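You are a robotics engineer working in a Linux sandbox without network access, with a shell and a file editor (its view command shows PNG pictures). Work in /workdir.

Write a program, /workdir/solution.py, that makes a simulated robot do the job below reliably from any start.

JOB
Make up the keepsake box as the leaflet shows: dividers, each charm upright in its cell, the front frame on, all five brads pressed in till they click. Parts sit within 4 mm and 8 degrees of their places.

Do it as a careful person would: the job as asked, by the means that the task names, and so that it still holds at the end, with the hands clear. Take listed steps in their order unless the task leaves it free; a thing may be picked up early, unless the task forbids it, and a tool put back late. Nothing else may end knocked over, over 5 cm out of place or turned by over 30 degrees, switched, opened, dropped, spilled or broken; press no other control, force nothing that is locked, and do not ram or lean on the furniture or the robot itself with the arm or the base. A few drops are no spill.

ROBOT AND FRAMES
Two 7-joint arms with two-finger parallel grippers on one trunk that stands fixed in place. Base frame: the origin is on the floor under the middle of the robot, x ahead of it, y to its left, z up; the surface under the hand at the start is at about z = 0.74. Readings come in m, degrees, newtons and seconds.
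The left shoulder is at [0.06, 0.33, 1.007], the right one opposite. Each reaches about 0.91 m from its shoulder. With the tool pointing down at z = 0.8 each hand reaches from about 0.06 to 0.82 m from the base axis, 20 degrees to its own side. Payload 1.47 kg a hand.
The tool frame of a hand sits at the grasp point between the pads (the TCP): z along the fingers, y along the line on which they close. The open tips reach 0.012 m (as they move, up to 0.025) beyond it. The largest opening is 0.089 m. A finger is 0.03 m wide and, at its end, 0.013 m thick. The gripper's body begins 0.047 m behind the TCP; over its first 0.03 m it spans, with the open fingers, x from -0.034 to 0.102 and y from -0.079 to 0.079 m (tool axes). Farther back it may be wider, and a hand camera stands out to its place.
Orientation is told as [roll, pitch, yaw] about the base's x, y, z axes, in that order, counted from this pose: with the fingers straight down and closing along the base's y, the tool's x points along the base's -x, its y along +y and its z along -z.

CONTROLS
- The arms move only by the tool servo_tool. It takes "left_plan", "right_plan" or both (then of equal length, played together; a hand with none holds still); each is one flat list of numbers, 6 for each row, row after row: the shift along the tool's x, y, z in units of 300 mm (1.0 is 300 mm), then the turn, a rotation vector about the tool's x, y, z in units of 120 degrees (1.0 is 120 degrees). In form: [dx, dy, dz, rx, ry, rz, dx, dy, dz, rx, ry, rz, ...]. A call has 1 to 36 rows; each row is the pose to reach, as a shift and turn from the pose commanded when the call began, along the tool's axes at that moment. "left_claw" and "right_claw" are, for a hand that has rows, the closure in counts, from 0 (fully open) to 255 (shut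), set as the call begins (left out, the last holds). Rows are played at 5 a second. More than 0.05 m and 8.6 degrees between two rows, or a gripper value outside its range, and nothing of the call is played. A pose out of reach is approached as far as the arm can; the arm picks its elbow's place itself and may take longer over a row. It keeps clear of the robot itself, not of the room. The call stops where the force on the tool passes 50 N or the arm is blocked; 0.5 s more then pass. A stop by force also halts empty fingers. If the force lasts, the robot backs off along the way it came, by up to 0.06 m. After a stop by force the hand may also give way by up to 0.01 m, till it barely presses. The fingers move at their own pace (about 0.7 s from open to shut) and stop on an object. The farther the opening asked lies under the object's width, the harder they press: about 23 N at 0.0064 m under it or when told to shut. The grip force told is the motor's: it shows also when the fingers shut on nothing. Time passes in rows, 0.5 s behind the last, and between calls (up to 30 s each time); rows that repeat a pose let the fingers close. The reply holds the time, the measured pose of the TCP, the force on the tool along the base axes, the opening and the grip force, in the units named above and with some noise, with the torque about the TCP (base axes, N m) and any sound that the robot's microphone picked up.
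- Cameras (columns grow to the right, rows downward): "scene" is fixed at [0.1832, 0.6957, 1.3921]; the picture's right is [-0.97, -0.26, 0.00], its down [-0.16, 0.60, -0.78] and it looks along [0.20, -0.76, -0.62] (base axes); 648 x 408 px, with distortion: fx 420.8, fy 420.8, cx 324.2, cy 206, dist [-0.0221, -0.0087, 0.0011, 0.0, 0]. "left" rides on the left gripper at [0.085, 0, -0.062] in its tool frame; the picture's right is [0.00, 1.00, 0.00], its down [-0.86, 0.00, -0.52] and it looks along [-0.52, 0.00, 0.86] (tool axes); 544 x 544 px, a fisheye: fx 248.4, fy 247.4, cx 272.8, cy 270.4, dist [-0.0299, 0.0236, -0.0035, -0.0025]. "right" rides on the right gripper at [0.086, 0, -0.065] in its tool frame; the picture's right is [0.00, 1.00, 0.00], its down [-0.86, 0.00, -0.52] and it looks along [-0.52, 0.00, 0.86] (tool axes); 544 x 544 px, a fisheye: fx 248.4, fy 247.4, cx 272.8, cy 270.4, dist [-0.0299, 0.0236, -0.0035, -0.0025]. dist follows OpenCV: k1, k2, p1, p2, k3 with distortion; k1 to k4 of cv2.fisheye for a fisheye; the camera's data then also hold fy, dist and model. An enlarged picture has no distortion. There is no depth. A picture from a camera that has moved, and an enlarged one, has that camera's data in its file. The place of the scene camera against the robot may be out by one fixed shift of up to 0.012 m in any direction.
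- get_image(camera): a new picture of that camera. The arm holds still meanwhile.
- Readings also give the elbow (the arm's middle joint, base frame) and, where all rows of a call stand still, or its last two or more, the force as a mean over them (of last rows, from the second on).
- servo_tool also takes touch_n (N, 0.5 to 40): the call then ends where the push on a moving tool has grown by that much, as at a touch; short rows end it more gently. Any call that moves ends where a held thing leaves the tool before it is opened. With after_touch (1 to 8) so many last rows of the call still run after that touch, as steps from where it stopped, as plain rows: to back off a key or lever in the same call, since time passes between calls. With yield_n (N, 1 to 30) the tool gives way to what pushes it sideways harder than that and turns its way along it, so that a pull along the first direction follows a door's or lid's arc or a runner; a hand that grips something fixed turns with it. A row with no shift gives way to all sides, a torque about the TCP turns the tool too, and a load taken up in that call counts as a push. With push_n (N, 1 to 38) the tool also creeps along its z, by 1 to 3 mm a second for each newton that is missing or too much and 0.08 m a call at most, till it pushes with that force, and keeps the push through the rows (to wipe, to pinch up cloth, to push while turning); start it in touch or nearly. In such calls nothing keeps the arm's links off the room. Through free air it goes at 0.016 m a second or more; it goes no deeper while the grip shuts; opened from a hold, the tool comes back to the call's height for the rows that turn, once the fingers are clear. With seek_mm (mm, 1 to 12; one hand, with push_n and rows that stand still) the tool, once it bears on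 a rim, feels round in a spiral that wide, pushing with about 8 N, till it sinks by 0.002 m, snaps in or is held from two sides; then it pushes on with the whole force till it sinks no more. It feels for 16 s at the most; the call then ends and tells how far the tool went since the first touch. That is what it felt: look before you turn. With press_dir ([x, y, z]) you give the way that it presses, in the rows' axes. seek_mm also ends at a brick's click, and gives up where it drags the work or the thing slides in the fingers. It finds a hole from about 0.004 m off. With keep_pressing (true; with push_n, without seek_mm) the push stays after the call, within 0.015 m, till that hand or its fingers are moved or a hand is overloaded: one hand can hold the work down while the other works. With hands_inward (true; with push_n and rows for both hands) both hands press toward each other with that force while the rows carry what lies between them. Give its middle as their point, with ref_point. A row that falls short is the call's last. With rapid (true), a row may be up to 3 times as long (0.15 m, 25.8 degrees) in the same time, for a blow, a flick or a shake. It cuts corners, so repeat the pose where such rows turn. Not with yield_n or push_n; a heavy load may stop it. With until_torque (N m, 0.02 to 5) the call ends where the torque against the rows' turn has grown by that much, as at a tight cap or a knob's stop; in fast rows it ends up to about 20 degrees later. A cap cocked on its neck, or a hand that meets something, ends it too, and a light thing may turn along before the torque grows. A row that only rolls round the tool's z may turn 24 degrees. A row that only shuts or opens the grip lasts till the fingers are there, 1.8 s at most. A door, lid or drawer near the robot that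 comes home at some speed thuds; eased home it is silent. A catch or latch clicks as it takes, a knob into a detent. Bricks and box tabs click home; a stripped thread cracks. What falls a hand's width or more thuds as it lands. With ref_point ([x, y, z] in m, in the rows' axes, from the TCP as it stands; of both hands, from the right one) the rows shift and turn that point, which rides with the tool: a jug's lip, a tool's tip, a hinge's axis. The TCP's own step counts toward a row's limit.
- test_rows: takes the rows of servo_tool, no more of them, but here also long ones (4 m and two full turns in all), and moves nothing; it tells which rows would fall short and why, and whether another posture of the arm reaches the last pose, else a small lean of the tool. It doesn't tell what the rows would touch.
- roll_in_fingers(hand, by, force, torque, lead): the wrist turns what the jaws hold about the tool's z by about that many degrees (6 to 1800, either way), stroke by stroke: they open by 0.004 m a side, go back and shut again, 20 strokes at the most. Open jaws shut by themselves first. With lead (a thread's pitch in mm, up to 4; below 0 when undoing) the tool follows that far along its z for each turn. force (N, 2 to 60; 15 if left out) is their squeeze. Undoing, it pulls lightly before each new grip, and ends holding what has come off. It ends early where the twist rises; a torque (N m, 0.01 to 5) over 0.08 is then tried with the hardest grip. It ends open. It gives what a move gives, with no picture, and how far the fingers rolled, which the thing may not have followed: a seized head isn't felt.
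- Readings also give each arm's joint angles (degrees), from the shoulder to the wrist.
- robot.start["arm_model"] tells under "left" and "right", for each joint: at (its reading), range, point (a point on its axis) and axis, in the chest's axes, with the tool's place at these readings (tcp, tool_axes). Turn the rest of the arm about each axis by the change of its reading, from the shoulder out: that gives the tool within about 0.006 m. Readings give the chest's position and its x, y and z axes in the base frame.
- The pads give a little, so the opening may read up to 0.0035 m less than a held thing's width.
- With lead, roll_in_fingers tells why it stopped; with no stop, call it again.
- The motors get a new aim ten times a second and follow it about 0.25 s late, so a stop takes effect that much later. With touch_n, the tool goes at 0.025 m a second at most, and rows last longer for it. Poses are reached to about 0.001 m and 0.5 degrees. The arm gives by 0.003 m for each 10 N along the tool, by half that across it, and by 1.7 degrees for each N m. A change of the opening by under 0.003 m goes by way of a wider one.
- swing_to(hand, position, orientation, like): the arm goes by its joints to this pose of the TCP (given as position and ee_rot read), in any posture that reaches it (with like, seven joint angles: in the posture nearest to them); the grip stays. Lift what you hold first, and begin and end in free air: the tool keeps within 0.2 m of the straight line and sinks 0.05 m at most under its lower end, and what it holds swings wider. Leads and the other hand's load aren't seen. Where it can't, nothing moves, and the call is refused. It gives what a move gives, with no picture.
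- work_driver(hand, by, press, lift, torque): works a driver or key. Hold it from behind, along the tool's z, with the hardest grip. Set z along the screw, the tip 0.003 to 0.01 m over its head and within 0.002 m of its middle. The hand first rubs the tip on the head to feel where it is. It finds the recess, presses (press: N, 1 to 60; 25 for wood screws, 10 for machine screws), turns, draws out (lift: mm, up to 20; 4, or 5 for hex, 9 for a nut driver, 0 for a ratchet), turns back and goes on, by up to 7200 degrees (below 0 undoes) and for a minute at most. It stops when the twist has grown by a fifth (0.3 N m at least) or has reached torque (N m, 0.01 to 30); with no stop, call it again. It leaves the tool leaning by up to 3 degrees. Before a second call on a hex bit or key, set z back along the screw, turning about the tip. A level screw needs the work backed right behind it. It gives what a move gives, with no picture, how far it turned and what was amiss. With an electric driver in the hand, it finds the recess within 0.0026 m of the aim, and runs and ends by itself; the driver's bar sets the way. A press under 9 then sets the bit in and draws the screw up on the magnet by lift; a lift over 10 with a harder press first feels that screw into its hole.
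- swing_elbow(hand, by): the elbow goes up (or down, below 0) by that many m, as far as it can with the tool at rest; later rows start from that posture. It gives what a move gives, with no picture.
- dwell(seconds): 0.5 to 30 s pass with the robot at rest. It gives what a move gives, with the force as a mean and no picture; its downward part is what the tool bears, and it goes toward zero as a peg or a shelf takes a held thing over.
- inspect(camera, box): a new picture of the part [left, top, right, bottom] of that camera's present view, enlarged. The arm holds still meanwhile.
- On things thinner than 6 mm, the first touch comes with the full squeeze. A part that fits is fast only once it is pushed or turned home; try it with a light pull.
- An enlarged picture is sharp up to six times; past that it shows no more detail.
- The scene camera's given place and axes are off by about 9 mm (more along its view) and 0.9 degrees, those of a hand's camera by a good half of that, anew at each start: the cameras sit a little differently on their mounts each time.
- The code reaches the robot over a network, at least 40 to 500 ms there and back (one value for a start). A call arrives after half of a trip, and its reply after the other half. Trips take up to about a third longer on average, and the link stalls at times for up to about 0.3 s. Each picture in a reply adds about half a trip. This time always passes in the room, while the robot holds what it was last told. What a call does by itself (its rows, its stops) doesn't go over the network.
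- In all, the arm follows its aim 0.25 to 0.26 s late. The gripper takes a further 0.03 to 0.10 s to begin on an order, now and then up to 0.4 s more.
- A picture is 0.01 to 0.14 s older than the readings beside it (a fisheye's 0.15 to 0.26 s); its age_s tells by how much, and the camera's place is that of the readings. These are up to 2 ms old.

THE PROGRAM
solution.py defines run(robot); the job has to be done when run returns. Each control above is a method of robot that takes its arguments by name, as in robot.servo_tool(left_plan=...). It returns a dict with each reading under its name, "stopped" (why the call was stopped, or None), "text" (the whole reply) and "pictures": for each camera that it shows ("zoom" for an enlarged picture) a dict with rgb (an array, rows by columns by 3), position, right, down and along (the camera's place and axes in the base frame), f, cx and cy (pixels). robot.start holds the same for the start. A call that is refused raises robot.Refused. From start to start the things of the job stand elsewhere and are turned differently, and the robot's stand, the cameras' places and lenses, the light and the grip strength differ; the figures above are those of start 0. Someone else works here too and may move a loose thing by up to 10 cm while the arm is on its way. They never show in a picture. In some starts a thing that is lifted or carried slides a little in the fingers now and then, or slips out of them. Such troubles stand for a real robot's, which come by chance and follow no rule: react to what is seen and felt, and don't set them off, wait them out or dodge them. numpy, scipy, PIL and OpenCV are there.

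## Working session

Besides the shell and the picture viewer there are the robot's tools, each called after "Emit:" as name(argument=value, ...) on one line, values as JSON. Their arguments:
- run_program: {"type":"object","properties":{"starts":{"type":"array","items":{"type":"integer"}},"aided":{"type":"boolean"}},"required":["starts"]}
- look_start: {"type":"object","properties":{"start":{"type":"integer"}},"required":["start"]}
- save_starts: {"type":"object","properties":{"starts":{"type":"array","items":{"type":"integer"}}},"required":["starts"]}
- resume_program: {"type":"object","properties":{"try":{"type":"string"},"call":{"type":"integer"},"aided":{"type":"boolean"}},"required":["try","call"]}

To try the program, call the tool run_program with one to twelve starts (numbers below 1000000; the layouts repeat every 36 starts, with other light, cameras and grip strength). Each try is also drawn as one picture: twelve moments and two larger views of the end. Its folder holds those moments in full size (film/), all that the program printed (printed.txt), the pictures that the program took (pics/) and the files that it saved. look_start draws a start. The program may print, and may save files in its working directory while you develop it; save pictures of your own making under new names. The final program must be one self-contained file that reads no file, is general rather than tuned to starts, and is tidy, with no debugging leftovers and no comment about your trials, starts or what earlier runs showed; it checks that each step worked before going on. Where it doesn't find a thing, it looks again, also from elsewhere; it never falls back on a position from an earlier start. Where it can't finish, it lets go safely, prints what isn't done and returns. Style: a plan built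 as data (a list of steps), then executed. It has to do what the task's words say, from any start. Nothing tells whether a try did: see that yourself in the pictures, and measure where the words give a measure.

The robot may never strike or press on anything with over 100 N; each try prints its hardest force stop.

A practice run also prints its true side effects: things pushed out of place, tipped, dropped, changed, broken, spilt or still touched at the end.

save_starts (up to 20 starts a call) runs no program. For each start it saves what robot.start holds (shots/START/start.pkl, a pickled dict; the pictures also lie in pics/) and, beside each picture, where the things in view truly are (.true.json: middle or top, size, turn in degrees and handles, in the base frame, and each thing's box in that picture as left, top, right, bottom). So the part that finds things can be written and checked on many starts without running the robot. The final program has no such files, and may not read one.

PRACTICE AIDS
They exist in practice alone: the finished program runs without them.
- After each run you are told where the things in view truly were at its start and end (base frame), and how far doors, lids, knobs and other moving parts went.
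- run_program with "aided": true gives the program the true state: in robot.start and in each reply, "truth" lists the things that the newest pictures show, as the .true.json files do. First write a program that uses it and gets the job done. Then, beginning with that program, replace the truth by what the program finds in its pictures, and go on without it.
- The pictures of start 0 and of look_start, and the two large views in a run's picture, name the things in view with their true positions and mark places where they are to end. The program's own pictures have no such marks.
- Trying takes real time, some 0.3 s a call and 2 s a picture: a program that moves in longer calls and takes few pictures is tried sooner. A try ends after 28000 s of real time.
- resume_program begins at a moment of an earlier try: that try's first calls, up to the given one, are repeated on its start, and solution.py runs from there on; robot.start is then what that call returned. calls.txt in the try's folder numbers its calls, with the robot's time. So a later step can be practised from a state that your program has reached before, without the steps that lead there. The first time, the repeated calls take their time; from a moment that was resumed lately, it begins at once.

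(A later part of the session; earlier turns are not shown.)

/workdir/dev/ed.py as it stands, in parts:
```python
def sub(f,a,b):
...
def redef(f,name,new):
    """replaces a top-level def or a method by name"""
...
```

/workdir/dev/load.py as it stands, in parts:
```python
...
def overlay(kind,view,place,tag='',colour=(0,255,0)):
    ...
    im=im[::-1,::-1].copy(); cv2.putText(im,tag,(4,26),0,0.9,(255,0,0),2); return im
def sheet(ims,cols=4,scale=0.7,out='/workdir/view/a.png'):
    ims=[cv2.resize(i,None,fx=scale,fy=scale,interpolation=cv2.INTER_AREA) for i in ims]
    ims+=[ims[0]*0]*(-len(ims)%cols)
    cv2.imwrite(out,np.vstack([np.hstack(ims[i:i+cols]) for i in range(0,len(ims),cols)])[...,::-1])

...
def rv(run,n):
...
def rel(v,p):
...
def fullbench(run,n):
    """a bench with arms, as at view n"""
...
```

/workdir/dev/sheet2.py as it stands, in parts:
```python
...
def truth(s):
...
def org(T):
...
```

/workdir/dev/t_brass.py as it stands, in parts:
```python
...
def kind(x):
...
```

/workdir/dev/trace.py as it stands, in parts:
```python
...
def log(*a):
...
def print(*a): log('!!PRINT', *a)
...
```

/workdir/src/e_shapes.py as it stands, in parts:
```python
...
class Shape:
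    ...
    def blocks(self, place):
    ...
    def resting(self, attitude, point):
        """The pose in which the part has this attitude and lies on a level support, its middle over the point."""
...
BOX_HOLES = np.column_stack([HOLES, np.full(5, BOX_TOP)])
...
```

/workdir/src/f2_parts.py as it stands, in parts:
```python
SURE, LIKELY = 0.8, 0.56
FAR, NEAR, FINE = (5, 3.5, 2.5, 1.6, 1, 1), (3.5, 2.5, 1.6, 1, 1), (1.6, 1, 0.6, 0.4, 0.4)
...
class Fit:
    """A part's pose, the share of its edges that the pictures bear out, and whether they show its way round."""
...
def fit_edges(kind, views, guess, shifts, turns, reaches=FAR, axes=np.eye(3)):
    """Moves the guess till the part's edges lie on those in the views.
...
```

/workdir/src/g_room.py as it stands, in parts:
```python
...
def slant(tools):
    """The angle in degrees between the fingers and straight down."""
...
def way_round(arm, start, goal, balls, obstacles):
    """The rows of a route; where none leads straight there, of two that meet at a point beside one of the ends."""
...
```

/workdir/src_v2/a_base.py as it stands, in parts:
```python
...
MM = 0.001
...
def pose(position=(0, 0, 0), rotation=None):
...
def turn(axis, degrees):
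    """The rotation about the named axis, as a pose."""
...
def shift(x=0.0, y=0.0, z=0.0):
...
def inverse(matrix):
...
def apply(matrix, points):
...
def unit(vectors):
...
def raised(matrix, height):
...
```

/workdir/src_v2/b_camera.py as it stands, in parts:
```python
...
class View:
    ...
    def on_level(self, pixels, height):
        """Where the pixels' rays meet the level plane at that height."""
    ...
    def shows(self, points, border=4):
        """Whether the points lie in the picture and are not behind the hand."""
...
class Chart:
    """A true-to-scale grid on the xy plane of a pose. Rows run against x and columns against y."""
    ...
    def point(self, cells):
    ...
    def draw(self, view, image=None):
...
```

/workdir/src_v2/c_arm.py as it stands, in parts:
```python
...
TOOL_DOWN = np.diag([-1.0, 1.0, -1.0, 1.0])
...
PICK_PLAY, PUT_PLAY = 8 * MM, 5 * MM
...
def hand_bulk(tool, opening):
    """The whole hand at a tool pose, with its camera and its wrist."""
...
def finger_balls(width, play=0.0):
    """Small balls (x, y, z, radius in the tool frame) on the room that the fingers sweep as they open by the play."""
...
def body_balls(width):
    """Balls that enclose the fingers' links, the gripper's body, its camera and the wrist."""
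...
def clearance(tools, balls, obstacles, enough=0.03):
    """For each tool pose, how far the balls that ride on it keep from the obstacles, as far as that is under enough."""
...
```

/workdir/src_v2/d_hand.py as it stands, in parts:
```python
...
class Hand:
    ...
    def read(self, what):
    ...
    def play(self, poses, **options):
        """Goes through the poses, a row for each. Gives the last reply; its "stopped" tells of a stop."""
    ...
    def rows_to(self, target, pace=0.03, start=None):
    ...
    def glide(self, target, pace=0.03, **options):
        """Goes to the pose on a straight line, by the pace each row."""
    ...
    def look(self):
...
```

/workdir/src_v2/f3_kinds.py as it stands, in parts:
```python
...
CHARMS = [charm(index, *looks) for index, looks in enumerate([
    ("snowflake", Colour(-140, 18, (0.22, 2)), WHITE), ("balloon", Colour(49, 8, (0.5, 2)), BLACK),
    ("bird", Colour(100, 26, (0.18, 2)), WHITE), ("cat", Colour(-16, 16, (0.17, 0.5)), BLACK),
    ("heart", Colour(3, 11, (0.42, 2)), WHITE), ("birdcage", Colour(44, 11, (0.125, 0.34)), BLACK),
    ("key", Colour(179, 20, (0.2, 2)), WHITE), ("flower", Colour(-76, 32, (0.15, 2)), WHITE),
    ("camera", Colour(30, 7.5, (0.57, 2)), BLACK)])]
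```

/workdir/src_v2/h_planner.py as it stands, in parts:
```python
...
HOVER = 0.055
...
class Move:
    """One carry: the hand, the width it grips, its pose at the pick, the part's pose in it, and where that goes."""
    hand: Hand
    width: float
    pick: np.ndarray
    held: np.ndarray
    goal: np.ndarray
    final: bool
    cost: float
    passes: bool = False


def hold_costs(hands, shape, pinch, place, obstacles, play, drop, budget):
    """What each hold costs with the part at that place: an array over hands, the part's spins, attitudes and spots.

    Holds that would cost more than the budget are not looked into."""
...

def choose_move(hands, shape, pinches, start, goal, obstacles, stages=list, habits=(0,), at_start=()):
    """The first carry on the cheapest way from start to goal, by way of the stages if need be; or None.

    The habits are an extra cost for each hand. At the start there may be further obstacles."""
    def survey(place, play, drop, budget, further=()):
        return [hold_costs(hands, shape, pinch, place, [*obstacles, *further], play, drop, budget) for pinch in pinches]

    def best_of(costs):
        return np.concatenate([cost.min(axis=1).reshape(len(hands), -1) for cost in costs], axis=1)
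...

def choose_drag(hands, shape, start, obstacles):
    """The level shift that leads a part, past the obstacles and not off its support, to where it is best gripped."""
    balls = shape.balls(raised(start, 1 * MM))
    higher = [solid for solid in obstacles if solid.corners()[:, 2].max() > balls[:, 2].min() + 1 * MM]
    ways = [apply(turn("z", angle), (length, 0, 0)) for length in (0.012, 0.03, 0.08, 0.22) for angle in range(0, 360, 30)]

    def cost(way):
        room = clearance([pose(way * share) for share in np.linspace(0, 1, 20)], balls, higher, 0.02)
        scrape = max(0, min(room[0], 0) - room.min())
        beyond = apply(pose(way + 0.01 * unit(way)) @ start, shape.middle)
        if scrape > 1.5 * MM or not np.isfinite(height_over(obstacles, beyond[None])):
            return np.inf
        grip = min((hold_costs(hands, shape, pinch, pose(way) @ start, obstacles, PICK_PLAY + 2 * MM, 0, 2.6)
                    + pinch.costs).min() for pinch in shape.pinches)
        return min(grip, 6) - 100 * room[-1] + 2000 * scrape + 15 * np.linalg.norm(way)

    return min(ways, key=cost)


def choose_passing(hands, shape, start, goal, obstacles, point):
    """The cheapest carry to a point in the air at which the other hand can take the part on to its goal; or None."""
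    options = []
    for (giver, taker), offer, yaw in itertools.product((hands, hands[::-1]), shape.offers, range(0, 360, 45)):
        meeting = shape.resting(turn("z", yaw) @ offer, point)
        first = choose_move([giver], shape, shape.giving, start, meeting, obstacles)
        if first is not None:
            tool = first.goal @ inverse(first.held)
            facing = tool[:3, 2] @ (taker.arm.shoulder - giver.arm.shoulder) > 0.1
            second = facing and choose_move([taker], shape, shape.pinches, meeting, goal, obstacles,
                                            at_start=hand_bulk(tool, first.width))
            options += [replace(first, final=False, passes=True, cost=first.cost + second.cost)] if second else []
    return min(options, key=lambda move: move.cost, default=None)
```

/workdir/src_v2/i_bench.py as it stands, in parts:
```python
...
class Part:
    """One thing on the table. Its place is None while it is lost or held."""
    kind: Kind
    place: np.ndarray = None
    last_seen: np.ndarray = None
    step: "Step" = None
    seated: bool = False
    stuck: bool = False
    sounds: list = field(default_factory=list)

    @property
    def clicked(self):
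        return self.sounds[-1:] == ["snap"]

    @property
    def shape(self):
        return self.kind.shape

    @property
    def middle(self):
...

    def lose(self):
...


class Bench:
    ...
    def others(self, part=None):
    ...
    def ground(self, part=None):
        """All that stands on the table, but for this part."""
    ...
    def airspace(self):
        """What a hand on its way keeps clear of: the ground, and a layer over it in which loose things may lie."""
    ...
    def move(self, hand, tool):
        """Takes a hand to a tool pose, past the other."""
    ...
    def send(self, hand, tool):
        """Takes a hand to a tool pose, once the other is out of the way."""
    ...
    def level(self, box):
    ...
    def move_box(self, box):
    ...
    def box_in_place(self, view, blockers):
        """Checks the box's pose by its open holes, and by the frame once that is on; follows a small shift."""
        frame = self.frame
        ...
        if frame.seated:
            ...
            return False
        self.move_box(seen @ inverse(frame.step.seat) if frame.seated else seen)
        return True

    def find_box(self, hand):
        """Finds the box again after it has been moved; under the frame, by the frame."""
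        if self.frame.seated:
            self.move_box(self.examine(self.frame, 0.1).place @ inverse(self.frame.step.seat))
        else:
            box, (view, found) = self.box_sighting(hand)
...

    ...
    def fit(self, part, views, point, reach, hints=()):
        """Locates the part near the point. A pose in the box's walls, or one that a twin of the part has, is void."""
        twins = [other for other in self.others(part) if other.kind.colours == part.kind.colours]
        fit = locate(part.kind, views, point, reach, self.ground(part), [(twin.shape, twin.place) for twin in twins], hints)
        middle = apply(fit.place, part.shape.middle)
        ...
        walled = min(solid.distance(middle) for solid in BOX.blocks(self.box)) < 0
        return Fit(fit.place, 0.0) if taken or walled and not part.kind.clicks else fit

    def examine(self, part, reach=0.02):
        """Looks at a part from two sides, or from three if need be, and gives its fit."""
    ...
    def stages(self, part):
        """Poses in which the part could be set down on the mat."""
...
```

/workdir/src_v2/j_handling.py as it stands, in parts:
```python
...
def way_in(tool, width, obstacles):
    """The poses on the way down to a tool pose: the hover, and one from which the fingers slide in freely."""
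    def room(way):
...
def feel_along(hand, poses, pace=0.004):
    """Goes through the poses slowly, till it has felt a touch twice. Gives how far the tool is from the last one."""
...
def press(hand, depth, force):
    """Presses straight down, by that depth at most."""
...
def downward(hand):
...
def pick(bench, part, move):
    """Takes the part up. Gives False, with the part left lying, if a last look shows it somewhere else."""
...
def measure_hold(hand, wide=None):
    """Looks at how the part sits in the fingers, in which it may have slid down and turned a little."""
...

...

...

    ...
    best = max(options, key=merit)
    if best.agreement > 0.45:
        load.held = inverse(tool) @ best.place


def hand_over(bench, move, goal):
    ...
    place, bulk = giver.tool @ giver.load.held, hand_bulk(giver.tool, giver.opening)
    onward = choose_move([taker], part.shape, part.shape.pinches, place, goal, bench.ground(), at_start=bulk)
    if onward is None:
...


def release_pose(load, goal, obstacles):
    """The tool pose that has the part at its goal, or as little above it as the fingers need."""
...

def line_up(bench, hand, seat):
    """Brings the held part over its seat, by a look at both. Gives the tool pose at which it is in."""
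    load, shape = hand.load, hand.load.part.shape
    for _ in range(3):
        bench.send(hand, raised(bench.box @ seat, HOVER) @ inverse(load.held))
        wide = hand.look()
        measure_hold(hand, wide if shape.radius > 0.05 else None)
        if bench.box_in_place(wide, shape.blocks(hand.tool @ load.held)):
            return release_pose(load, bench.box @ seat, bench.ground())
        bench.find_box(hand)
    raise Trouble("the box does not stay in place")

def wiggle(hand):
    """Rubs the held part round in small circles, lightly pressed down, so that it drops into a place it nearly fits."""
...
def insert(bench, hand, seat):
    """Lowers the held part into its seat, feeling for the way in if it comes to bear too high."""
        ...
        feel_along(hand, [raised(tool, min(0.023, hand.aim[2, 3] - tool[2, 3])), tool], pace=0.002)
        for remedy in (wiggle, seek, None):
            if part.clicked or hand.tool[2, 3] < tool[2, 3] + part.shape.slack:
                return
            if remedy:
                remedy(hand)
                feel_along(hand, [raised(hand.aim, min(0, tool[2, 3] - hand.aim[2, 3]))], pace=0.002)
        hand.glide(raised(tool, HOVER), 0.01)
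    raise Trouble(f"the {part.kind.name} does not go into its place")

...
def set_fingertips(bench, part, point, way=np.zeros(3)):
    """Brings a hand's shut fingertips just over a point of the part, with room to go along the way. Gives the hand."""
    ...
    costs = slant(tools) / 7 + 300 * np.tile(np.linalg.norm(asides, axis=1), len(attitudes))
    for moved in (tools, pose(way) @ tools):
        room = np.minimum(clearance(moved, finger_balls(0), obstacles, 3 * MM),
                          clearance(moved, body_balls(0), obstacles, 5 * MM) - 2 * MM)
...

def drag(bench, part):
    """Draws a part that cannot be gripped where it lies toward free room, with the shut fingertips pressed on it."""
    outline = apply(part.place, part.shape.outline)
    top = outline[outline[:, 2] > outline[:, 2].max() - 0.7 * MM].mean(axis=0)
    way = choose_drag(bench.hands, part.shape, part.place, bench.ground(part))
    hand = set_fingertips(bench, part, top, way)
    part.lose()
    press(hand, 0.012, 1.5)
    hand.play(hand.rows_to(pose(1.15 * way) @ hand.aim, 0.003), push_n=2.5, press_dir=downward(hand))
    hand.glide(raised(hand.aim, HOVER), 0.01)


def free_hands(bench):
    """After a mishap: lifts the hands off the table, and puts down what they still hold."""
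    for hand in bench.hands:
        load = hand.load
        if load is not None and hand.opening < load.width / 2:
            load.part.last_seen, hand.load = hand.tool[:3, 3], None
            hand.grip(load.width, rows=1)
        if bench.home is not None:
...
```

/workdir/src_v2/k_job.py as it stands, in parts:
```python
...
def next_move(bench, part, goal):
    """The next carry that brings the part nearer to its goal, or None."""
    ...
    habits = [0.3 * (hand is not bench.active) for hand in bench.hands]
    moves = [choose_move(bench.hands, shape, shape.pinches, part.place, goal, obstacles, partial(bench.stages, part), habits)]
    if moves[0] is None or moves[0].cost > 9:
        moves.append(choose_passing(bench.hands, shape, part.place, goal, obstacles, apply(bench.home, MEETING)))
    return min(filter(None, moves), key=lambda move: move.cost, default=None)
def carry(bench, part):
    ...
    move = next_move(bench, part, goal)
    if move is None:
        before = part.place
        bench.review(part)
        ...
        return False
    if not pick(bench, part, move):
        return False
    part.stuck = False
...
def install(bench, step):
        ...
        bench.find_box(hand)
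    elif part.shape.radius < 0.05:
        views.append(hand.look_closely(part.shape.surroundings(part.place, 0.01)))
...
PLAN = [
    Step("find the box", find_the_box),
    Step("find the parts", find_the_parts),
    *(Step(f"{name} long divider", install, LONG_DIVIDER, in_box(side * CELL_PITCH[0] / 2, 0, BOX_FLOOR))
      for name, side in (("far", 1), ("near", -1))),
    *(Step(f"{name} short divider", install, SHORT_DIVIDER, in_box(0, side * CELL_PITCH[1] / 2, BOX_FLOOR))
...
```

```bash
cd /workdir; cat > /tmp/e.py <<'EOF'
exec(open('/workdir/dev/ed.py').read())
F='src/h_planner.py'
sub(F,'''    """One carry: the hand, the width it grips, its pose at the pick, the part's pose in it, and where that goes."""
    hand: Hand
    width: float
''','''    """One carry: the hand, its pinch and tilt, its pose at the pick, the part's pose in it, and where that goes."""
    hand: Hand
    pinch: Pinch
    tilt: int
''')
redef(F,'choose_move','''def choose_move(hands, part, pinches, start, goal, obstacles, stages=list, habits=(0,), at_start=()):
    """The first carry on the cheapest way from start to goal, by way of the stages if need be; or None.

    The habits are an extra cost for each hand, and so is each use that a hold has had. At the start there may be
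    further obstacles."""
    def survey(place, play, drop, budget, further=()):
        return [hold_costs(hands, shape, pinch, place, [*obstacles, *further], play, drop, budget) for pinch in pinches]

    def best_of(costs):
        return np.concatenate([cost.min(axis=1).reshape(len(hands), -1) for cost in costs], axis=1)

    shape = part.shape
    holds = [(index, *cell) for index, pinch in enumerate(pinches) for cell in np.ndindex(pinch.costs.shape)]
    own = np.array([1.5 + pinches[index].costs[attitude, spot] + 0.7 * part.holds.count((pinches[index], attitude // 2))
                    for index, attitude, spot in holds])
    places, to_go = [goal], np.zeros(1)
    for budget, good in ((1.3, 3.4), (2.6, 5.5), (8, 6.5)):
        picks, puts = survey(start, PICK_PLAY, 0, budget, at_start), [survey(goal, PUT_PLAY, shape.drop, budget)]
        first = own + best_of(picks) + np.array(habits)[:, None]
        if (first + best_of(puts[0])).min() < good:
            break
    else:
        places += stages() if np.isfinite(first).any() else []
        puts += [survey(place, PUT_PLAY, shape.drop, 6) for place in places[1:]]
        ends = np.array([best_of(put) for put in puts])
        links = np.array([np.zeros(len(places))] + [
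            (own + best_of(survey(place, PICK_PLAY, 0, 4.5)) + ends).min(axis=(1, 2)) for place in places[1:]])
        to_go = links[:, 0]
        for _ in range(2):
            to_go = np.minimum(to_go, (links + to_go).min(axis=1))
    totals = np.array([first + best_of(put) + rest for put, rest in zip(puts, to_go)])
    if not np.isfinite(totals).any():
        return None
    target, hand, hold = np.unravel_index(totals.argmin(), totals.shape)
    index, attitude, spot = holds[hold]
    here, there = (shape.spins[costs[index][hand, :, attitude, spot].argmin()] for costs in (picks, puts[target]))
    tool = here @ pinches[index].tools[attitude, spot]
    return Move(hands[hand], pinches[index], attitude // 2, start @ tool, inverse(tool),
                places[target] @ there @ inverse(here), target == 0, totals.min())
''')
sub(F,'''    passes: bool = False
''','''    passes: bool = False

    @property
    def width(self):
        return self.pinch.width
''')
sub(F,'def choose_drag(hands, shape, start, obstacles):','def choose_drag(hands, part, obstacles):')
sub(F,'''    balls = shape.balls(raised(start, 1 * MM))
''','''    shape, start = part.shape, part.place
    balls = shape.balls(raised(start, 1 * MM))
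''')
sub(F,'''PICK_PLAY + 2 * MM, 0, 2.6)
                    + pinch.costs).min() for pinch in shape.pinches)
        return min(grip, 6) - 100 * room[-1] + 2000 * scrape + 15 * np.linalg.norm(way)
''','''PICK_PLAY + 2 * MM, 0, 3)
                    + pinch.costs).min() for pinch in shape.pinches)
        repeats = sum(unit(way) @ unit(earlier) > 0.8 for earlier in part.drags)
        return min(grip, 6) - 100 * room[-1] + 2000 * scrape + 15 * np.linalg.norm(way) + repeats
''')
redef(F,'choose_passing','''def choose_passing(hands, part, goal, obstacles, point):
    """The cheapest carry to a point in the air at which the other hand can take the part on to its goal; or None."""
    shape, options = part.shape, []
    for (giver, taker), offer, yaw in itertools.product((hands, hands[::-1]), shape.offers, range(0, 360, 45)):
        meeting = shape.resting(turn("z", yaw) @ offer, point)
        first = choose_move([giver], part, shape.giving, part.place, meeting, obstacles)
        if first is not None:
            tool = first.goal @ inverse(first.held)
            facing = tool[:3, 2] @ (taker.arm.shoulder - giver.arm.shoulder) > 0.1
            second = facing and choose_move([taker], part, shape.pinches, meeting, goal, obstacles,
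                                            at_start=hand_bulk(tool, first.width))
            options += [replace(first, final=False, passes=True, cost=first.cost + second.cost)] if second else []
    return min(options, key=lambda move: move.cost, default=None)
''')
F='src/i_bench.py'
sub(F,'''    """One thing on the table. Its place is None while it is lost or held."""''','''    """One thing on the table, with the holds and drags tried on it. Its place is None while it is lost or held."""''')
sub(F,'''    sounds: list = field(default_factory=list)
''','''    sounds: list = field(default_factory=list)
    holds: list = field(default_factory=list)
    drags: list = field(default_factory=list)
''')
sub(F,'''        self.move_box(seen @ inverse(frame.step.seat) if frame.seated else seen)
        return True
''','''        box = self.level(seen @ inverse(frame.step.seat) if frame.seated else seen)
        if view.eye[2] - box[2, 3] < 0.135:
            return np.abs(apply(box, BOX_HOLES) - apply(self.box, BOX_HOLES)).max() < 2.5 * MM
        self.move_box(box)
        return True
''')
sub(F,'''        """Checks the box's pose by its open holes, and by the frame once that is on; follows a small shift."""''','''        """Checks the box's pose by its open holes, and by the frame once that is on.

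        A small shift is followed, unless the view is too flat to measure by."""''')
sub(F,'''            self.move_box(self.examine(self.frame, 0.1).place @ inverse(self.frame.step.seat))
''','''            for reach in (0.1, 0.01):
                self.move_box(self.examine(self.frame, reach).place @ inverse(self.frame.step.seat))
''')
sub(F,'''        """Locates the part near the point. A pose in the box's walls, or one that a twin of the part has, is void."""''',
'''        """Locates the part near the point.

        A pose in the box's walls, or one that a twin of the part has, is void; one that cuts into a charm is doubtful."""''')
sub(F,'''        return Fit(fit.place, 0.0) if taken or walled and not part.kind.clicks else fit
''','''        charms = [solid for other in self.others(part) if other.kind in CHARMS for solid in other.shape.blocks(other.place)]
        fit.agreement -= 0.2 * (clearance([fit.place], part.shape.balls(), charms)[0] < -3 * MM)
        return Fit(fit.place, 0.0) if taken or walled and not part.kind.clicks else fit
''')
F='src/j_handling.py'
sub(F,'''    if best.agreement > 0.45:
        load.held''','''    if wide is None:
        best = max(best, fit_edges(load.part.kind, views, best.place, (2, 1, 2), (2, 6, 2), FINE, axes), key=merit)
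    if best.agreement > 0.45:
        load.held''')
sub(F,'choose_move([taker], part.shape, part.shape.pinches','choose_move([taker], part, part.shape.pinches')
redef(F,'line_up','''def line_up(bench, hand, seat):
    """Brings the held part over its seat, by a look at both. Gives the tool pose at which it is in."""
    load, shape = hand.load, hand.load.part.shape
    for found_anew in (False, True):
        bench.send(hand, raised(bench.box @ seat, HOVER) @ inverse(load.held))
        wide = hand.look()
        measure_hold(hand, None if shape.small else wide)
        if bench.box_in_place(wide, shape.blocks(hand.tool @ load.held)) or found_anew:
            return release_pose(load, bench.box @ seat, bench.ground())
        bench.find_box(hand)
''')
redef(F,'wiggle','''def wiggle(hand, reach):
    """Rubs the held part round in a spiral, lightly pressed down, so that it drops into a place it nearly fits."""
    middle = pose(apply(hand.aim @ hand.load.held, hand.load.part.shape.middle))
    rubs = [shift(*radius * np.array([np.cos(row), np.sin(row)])) @ turn("z", 0.7 * np.sin(0.7 * row))
            for row, radius in enumerate(np.linspace(0.4 * reach, reach, 18))]
    hand.play([middle @ rub @ inverse(middle) @ hand.aim for rub in rubs] + [hand.aim], push_n=3, press_dir=downward(hand))
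''')
redef(F,'seek','')
sub(F,'''        for remedy in (wiggle, seek, None):
            if part.clicked or hand.tool[2, 3] < tool[2, 3] + part.shape.slack:
                return
            if remedy:
                remedy(hand)
                feel_along(hand, [raised(hand.aim, min(0, tool[2, 3] - hand.aim[2, 3]))], pace=0.002)
        hand.glide(raised(tool, HOVER), 0.01)
''','''        for reach in (1.6 * MM, 3.2 * MM, None):
            if part.clicked or hand.tool[2, 3] < tool[2, 3] + part.shape.slack:
                return
            if reach:
                wiggle(hand, reach)
                feel_along(hand, [raised(hand.aim, min(0, tool[2, 3] - hand.aim[2, 3]))], pace=0.002)
        hand.glide(raised(tool, HOVER), 0.01)
        bench.find_box(hand)
''')
sub(F,'''    for moved in (tools, pose(way) @ tools):
''','''    for moved in (pose(share * way) @ tools for share in np.linspace(0, 1, 2 + int(np.linalg.norm(way) / 0.03))):
''')
redef(F,'drag','''def drag(bench, part):
    """Draws a part that cannot be gripped where it lies toward free room, with the shut fingertips pressed on it.

    It ends early where the fingertips slide off."""
    outline = apply(part.place, part.shape.outline)
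    top = outline[outline[:, 2] > outline[:, 2].max() - 0.7 * MM].mean(axis=0)
    way = choose_drag(bench.hands, part, bench.ground(part))
    part.holds, part.drags = [], [*part.drags, way]
    hand = set_fingertips(bench, part, top, way)
    part.lose()
    press(hand, 0.012, 1.5)
    height, strokes = hand.tool[2, 3], int(np.ceil(np.linalg.norm(way) / 0.015))
    for _ in range(strokes):
        hand.play(hand.rows_to(pose(1.15 * way / strokes) @ hand.aim, 0.003), push_n=2.5, press_dir=downward(hand))
        if abs(hand.tool[2, 3] - height) > 4 * MM:
            break
    part.last_seen = hand.tool[:3, 3]
    hand.glide(raised(hand.aim, HOVER), 0.01)
''')
F='src/k_job.py'
sub(F,'choose_move(bench.hands, shape, shape.pinches,','choose_move(bench.hands, part, shape.pinches,')
sub(F,'choose_passing(bench.hands, shape, part.place, goal,','choose_passing(bench.hands, part, goal,')
sub(F,'''    if move is None:
        before''','''    if move is None or part.holds.count((move.pinch, move.tilt)) > 1:
        before''')
sub(F,'''    if not pick(bench, part, move):
''','''    part.holds.append((move.pinch, move.tilt))
    if not pick(bench, part, move):
''')
sub(F,'elif part.shape.radius < 0.05:','elif part.shape.small:')
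EOF
python3 /tmp/e.py; cat dev/t_plan2.py
```

```text
# random loose poses: is there a plan?
exec(open('/workdir/dev/load.py').read())
import random
def mkbench(s,upto):
    d=pickle.load(open(f'shots/{s}/start.pkl','rb')); T=truth(s); r=Fake(); r.start=d
    b=Bench(r); b.box=b.home=truebox(s); b.active=b.hands[0]
    strip=b.box@shift(-0.1575,0.241,0); b.parts[1].place=strip
    for st in PLAN[2:upto]:
        if st.kind:
            p=next(p for p in b.parts if p.kind is st.kind and p.step is None); p.step=st; p.place=b.box@st.seat; p.seated=True
    if b.frame.place is None: b.frame.place=b.box@shift(0.005,0.243,0)
    return b
if __name__=='__main__':
  rng=np.random.default_rng(int(sys.argv[2]) if len(sys.argv)>2 else 0)
  what=sys.argv[1]
  for trial in range(10):
    s=int(rng.integers(36))
    idx={'long':2,'short':4,'brass':18,'flower':17,'charm':7}[what]
    b=mkbench(s,idx); st=PLAN[idx]; p=next(p for p in b.parts if p.kind is st.kind and p.step is None); p.step=st
    sh=p.shape
    while True:
        rest=sh.rests[1] if what in('long','short') else sh.rests[int(rng.integers(1,len(sh.rests)))]
        if what in('long','short') and rng.random()<.5: rest=rest@sh.flip
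        if what in('brass','flower') and rest is sh.rests[2]: rest=turn('x',90)@turn('z',rng.uniform(0,60)*(what=='brass'))
        y=rng.uniform(-.3,.1) if what in('long','short','charm') else rng.uniform(-.1,.33)
        pl=sh.resting(turn('z',rng.uniform(0,360))@rest,apply(b.home,(rng.uniform(-.19,.05),y,0)))
        c=clearance([pl],sh.balls(),b.things(p))[0]
        if c>0 and (c<0.004 or trial%2): break
    p.place=pl; t0=time.time(); m=next_move(b,p,b.box@st.seat)
    print(s,what,'lean %.0f room %.0f'%(lean(pl),c*1000),(inverse(b.box)@pl)[:2,3]*1000, m and (m.hand.name,'w%.0f'%(m.width*1000),'final',m.final,'passes',m.passes,'slant %.0f->%.0f'%(slant(m.pick),slant(m.goal@inverse(m.held))),'cost %.1f'%m.cost),'%.0fs'%(time.time()-t0))
```

```bash
cd /workdir; cat > /tmp/e.py <<'EOF'
exec(open('/workdir/dev/ed.py').read())
sub('src/j_handling.py','''        best = max(best, fit_edges(load.part.kind, views, best.place, (2, 1, 2), (2, 6, 2), FINE, axes), key=merit)
''','''        best = fit_edges(load.part.kind, views, best.place, (2, 1, 2), (2, 6, 2), FINE, axes)
''')
EOF
python3 /tmp/e.py; cat > dev/chain.py <<'EOF'
def chain(b,p,goal,tag=''):
    """plans the carries from where the part lies to its goal, with the routes"""
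    out=[]; t0=time.process_time()
    for _ in range(4):
        m=next_move(b,p,goal)
        if m is None:
            w=choose_drag(b.hands,p,b.ground(p)); out.append('DRAG %s'%(w[:2]*1000).round()); break
        p.holds.append((m.pinch,m.tilt)); h=m.hand; r=''
        try:
            hover=way_in(m.pick,m.width+PICK_PLAY,b.ground())[0]
            balls=np.concatenate([f(w) for w in (0.033,) for f in (finger_balls,body_balls)])
            home=raised(b.box,0.11)@turn('z',90 if h.name=='right' else -90)@TOOL_DOWN
            way_round(h.arm,home,hover,balls,b.airspace())
            pl=p.place; p.place=None
            balls=np.concatenate([finger_balls(m.width),body_balls(m.width),p.shape.balls(m.held)])
            way_round(h.arm,raised(m.pick,HOVER),raised(m.goal,0 if m.passes else HOVER)@inverse(m.held),balls,b.airspace())
        except Trouble as e: r=' NOROUTE'
        out.append('%s w%.0f %.0f>%.0f c%.1f%s%s'%(h.name[0],m.width*1000,slant(m.pick),slant(m.goal@inverse(m.held)),m.cost,' PASS'*m.passes,r))
        p.place=m.goal
        if m.final or m.passes: break
    print(tag,' | '.join(out),'%.0fs'%(time.process_time()-t0),flush=True)
EOF
cat > /tmp/b.py <<'EOF'
exec(open('/workdir/dev/load.py').read()); exec(open('/workdir/dev/chain.py').read())
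cases=(('018_start16',(108,109),10),('018_start35',(156,157),17),('018_start35',(174,175),17),('018_start0',(221,222),20),('018_start0',(229,230),20),('018_start0',(257,258),20),('018_start4',(204,205),21),('018_start4',(185,186),21),('018_start27',(186,187),19),('018_start14',(54,55),11))
for run,ns,si in cases[int(sys.argv[1])::2]:
    v0=[rv(run,n) for n in ns]; v,b=fullbench(run,ns[0]); st=PLAN[si]
    c=v.on_level(v.size/2,b.box[2,3]+0.02)
    part=min([p for p in b.parts if p.kind is st.kind and p.place is not None],key=lambda p:np.linalg.norm(p.middle-c)); part.step=st
    t=time.process_time(); f=b.fit(part,v0,part.middle,0.02,[part.place]); t1=time.process_time()
    part.place=f.place
    tag=f'{run} {ns} {st.name} q {f.agreement:.2f} {rel(v,f.place)} {t1-t:.0f}s:'
    if f.agreement>LIKELY: chain(b,part,b.box@st.seat,tag)
    else: print(tag)
EOF
(python3 /tmp/b.py 0 & python3 /tmp/b.py 1; wait) 2>&1
```

```text
018_start35 (156, 157) flower brad q 0.87 (136.2 -67.8 1.6 h-32.3 l63.8) 0s: DRAG [-40. -69.] 3s
018_start0 (221, 222) near left brad q 0.73 (-24.8 66.3 19.6 h2.9 l43.4) 13s: DRAG [ -0. -12.] 11s
018_start0 (257, 258) near left brad q 0.41 (58.1 -14.1 22.5 h-4.2 l90.0) 10s:
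018_start4 (185, 186) near right brad q 0.86 (-144.8 357.0 1.6 h-175.2 l103.6) 0s: l w18 59>45 c8.2 15s
018_start14 (54, 55) birdcage charm q 0.78 (255.5 -235.2 -9.0 h-64.3 l0.0) 6s: r w28 50>50 c7.9 21s
018_start16 (108, 109) heart charm q 0.79 (12.4 -0.1 26.0 h171.1 l109.5) 12s: r w3 20>18 c16.7 | r w28 43>65 c11.3 | r w28 0>0 c2.6 69s
018_start35 (174, 175) flower brad q 0.77 (136.3 -70.5 3.7 h-10.0 l87.0) 7s: DRAG [  -0. -220.] 4s
018_start0 (229, 230) near left brad q 0.59 (-23.3 52.0 23.9 h-0.6 l0.0) 9s: r w18 10>10 c2.6 5s
018_start4 (204, 205) near right brad q 0.68 (-33.2 -32.0 25.0 h2.7 l39.1) 10s: l w18 29>10 c3.2 6s
018_start27 (186, 187) far right brad q 0.87 (7.6 182.1 10.1 h179.5 l90.0) 0s: l w18 0>15 c9.1 | r w18 60>30 c7.3 18s
```

```bash
cd /workdir; python3 - <<'EOF'
import sys; sys.path.insert(0,'/workdir/dev')
from sheet2 import *
names=set()
for s in range(36):
    T=truth(s); o=org(T); names|={t['name'] for t in T}
print(names)
EOF
cat > /tmp/c.py <<'EOF'
exec(open('/workdir/dev/load.py').read())
import re
ims=[]
for run in sorted(glob.glob('/workdir/runs/01[78]_start*')):
    run=os.path.basename(run); L=open(f'/workdir/runs/{run}/log.txt').read()
    ns=[int(n) for n in re.findall(r'sweep \w+ \(.*?\) keen False v(\d+)',L)][:4]
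    acc=0;wt=0
    for n in ns:
        v=rv(run,n)
        ch=Chart(v.meta['home']@shift(0.145,0.02,-0.009),(0.035,0.27),0.7*MM); w=v.shows(ch.points)/np.linalg.norm(ch.points-v.eye,axis=-1)**20
        acc=acc+ch.draw(v)*w[...,None]; wt=wt+w
    im=(acc/np.maximum(wt,1e-9)[...,None]).astype(np.uint8).copy()
    for x in (0.132,0.142,0.152):
        r=int(round(ch.reach[0]-(x-0.145)/ch.step)); im[r,::6]=(255,0,0)
    for y in (-0.195,0.255): im[::3,int(round(ch.reach[1]-(y-0.02)/ch.step))]=(0,0,255)
    cv2.putText(im,run[9:],(5,25),0,0.8,(255,0,0),2); ims.append(im)
cv2.imwrite('/workdir/view/a.png',np.vstack([np.hstack(ims[i:i+2]) for i in range(0,18,2)])[...,::-1])
EOF
python3 /tmp/c.py
```

```text
{'cream birdcage mount', 'long divider', 'short divider', 'orange camera mount', 'brass brad', 'green bird mount', 'yellow balloon mount', 'purple flower mount', 'pink cat mount', 'teal key mount', 'blue snowflake mount', 'red heart mount', 'front frame'}
```

View /workdir/view/a.png

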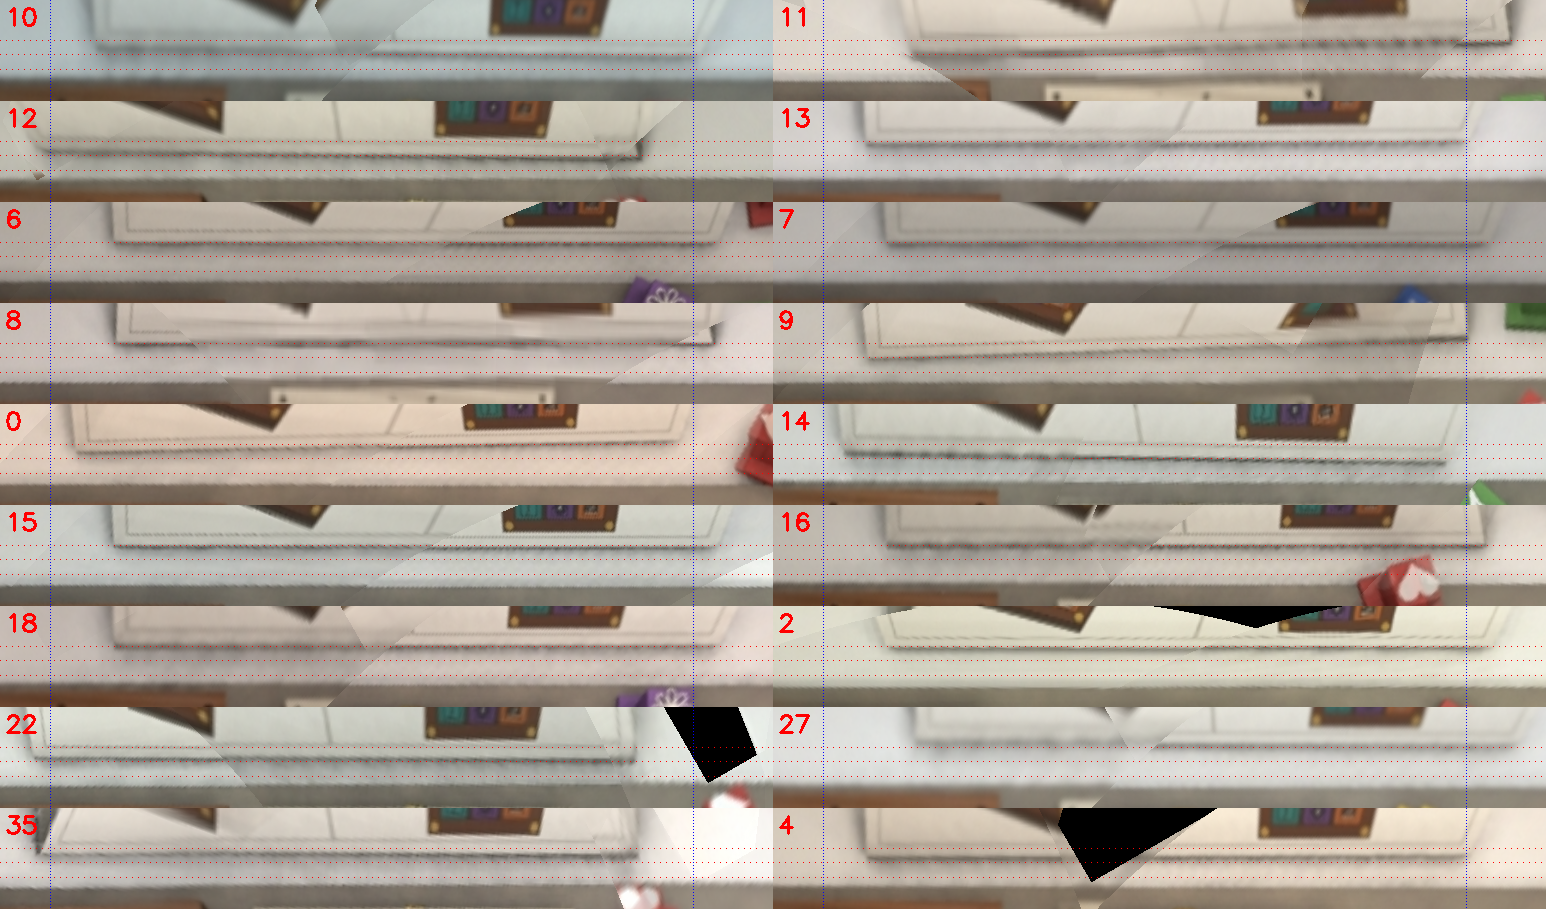

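```bash
cd /workdir; grep -E 'sweep (left|right)|spot_box|calibrate' runs/018_start27/log.txt | head -12 | cut -c1-110; cat > /tmp/c.py <<'EOF'
exec(open('/workdir/dev/load.py').read())
import re
ims=[]
for run in ('018_start27','018_start14'):
    L=open(f'/workdir/runs/{run}/log.txt').read()
    ns=[2,7]+[int(n) for n in re.findall(r'sweep \w+ \(.*?\) keen False v(\d+)',L)][:4]
    ims+=[overlay(None,rv(run,n),None,str(n)) for n in ns]
sheet(ims,cols=4,scale=0.72)
EOF
python3 /tmp/c.py
```

```text
   1.0 c2     =spot_box 3.05 cpu 0.7
   9.1 c7      =spot_box 3.60 cpu 0.6
  24.0 c17    =calibrate right box [0.6379 0.0552 0.7487] -0.02 mount [ 80.9015  -2.0037 -61.3143] white [238.
  34.4 c22     =spot_box 3.60 cpu 0.6
  50.6 c32    =calibrate left box [0.638  0.0553 0.7487] 0.06 mount [ 91.092    2.2444 -64.9125] white [196.47
  54.7 c34    sweep left (-89.6 320.1 0.0 h-0.1 l0.0) keen False v12
  95.2 c67    sweep left (-89.9 100.1 0.0 h-0.1 l0.0) keen False v27
 125.9 c82    sweep left (-90.2 -139.9 0.0 h-0.1 l0.0) keen False v36
 161.0 c109   sweep left (-90.4 -379.9 0.0 h-0.1 l0.0) keen False v49
 204.3 c129   sweep right (159.6 -380.2 0.0 h-0.1 l0.0) keen False v57
 501.8 c293   sweep right (43.4 -57.0 0.0 h-0.1 l0.0) keen False v99
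 507.2 c296   sweep right (43.4 -57.0 0.0 h-0.1 l0.0) keen True v100
```

View /workdir/view/a.png

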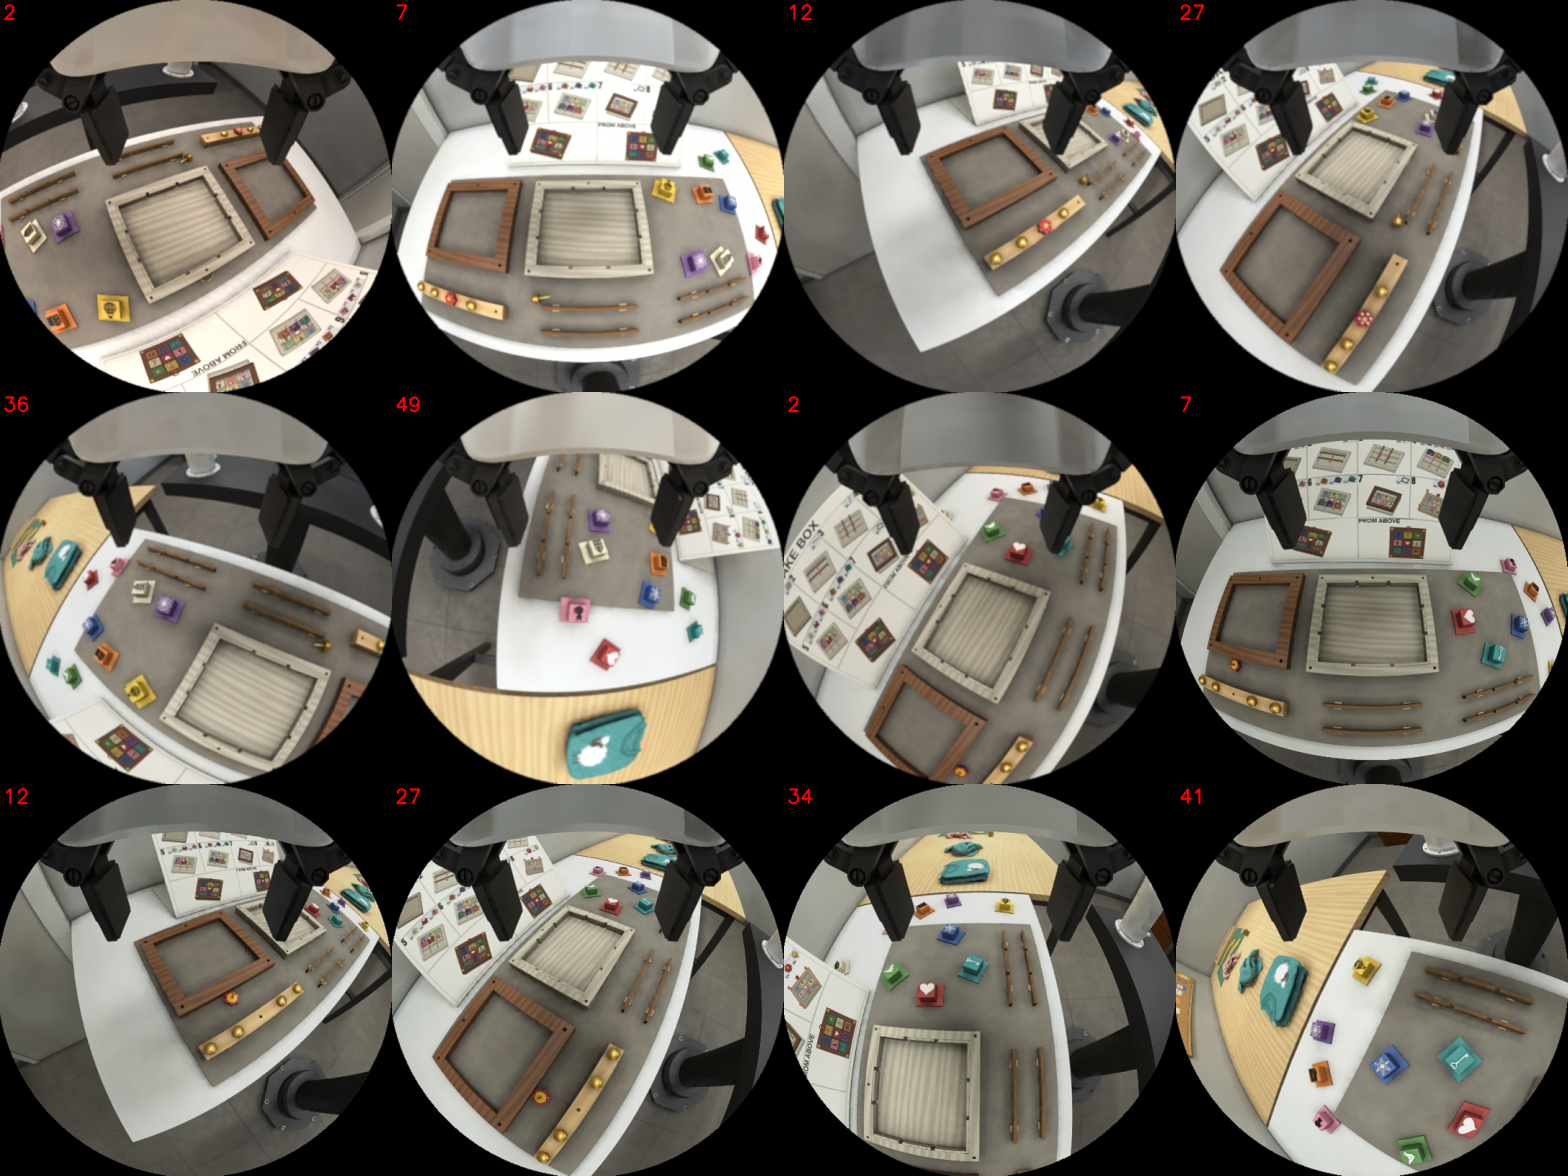

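```bash
cd /workdir; ls; wc -l src/*.py; cat dev/build.sh; ls runs | tail -20; df -h . | tail -1
```

```text
dev
pics
runs
shots
solution.py
src
src_v1
src_v2
start0
view
   124 src/a_base.py
    99 src/b_camera.py
   118 src/c_arm.py
   142 src/d_hand.py
   235 src/e_shapes.py
   118 src/f1_vision.py
   333 src/f2_parts.py
    41 src/f3_kinds.py
   108 src/g_room.py
   126 src/h_planner.py
   277 src/i_bench.py
   300 src/j_handling.py
   174 src/k_job.py
  2195 total
#!/bin/bash
# build.sh [extra files]: concatenates the modules (and dev overlays) into solution.py
cd /workdir; cat src/[a-y]*_*.py "$@" > solution.py; python3 -c "import ast;ast.parse(open('solution.py').read())"
015_start5
016_start0
017_start10
017_start11
017_start12
017_start13
017_start6
017_start7
017_start8
017_start9
018_start0
018_start14
018_start15
018_start16
018_start18
018_start2
018_start22
018_start27
018_start35
018_start4
/dev/vda        252G  4.8G   77G   6% /
```

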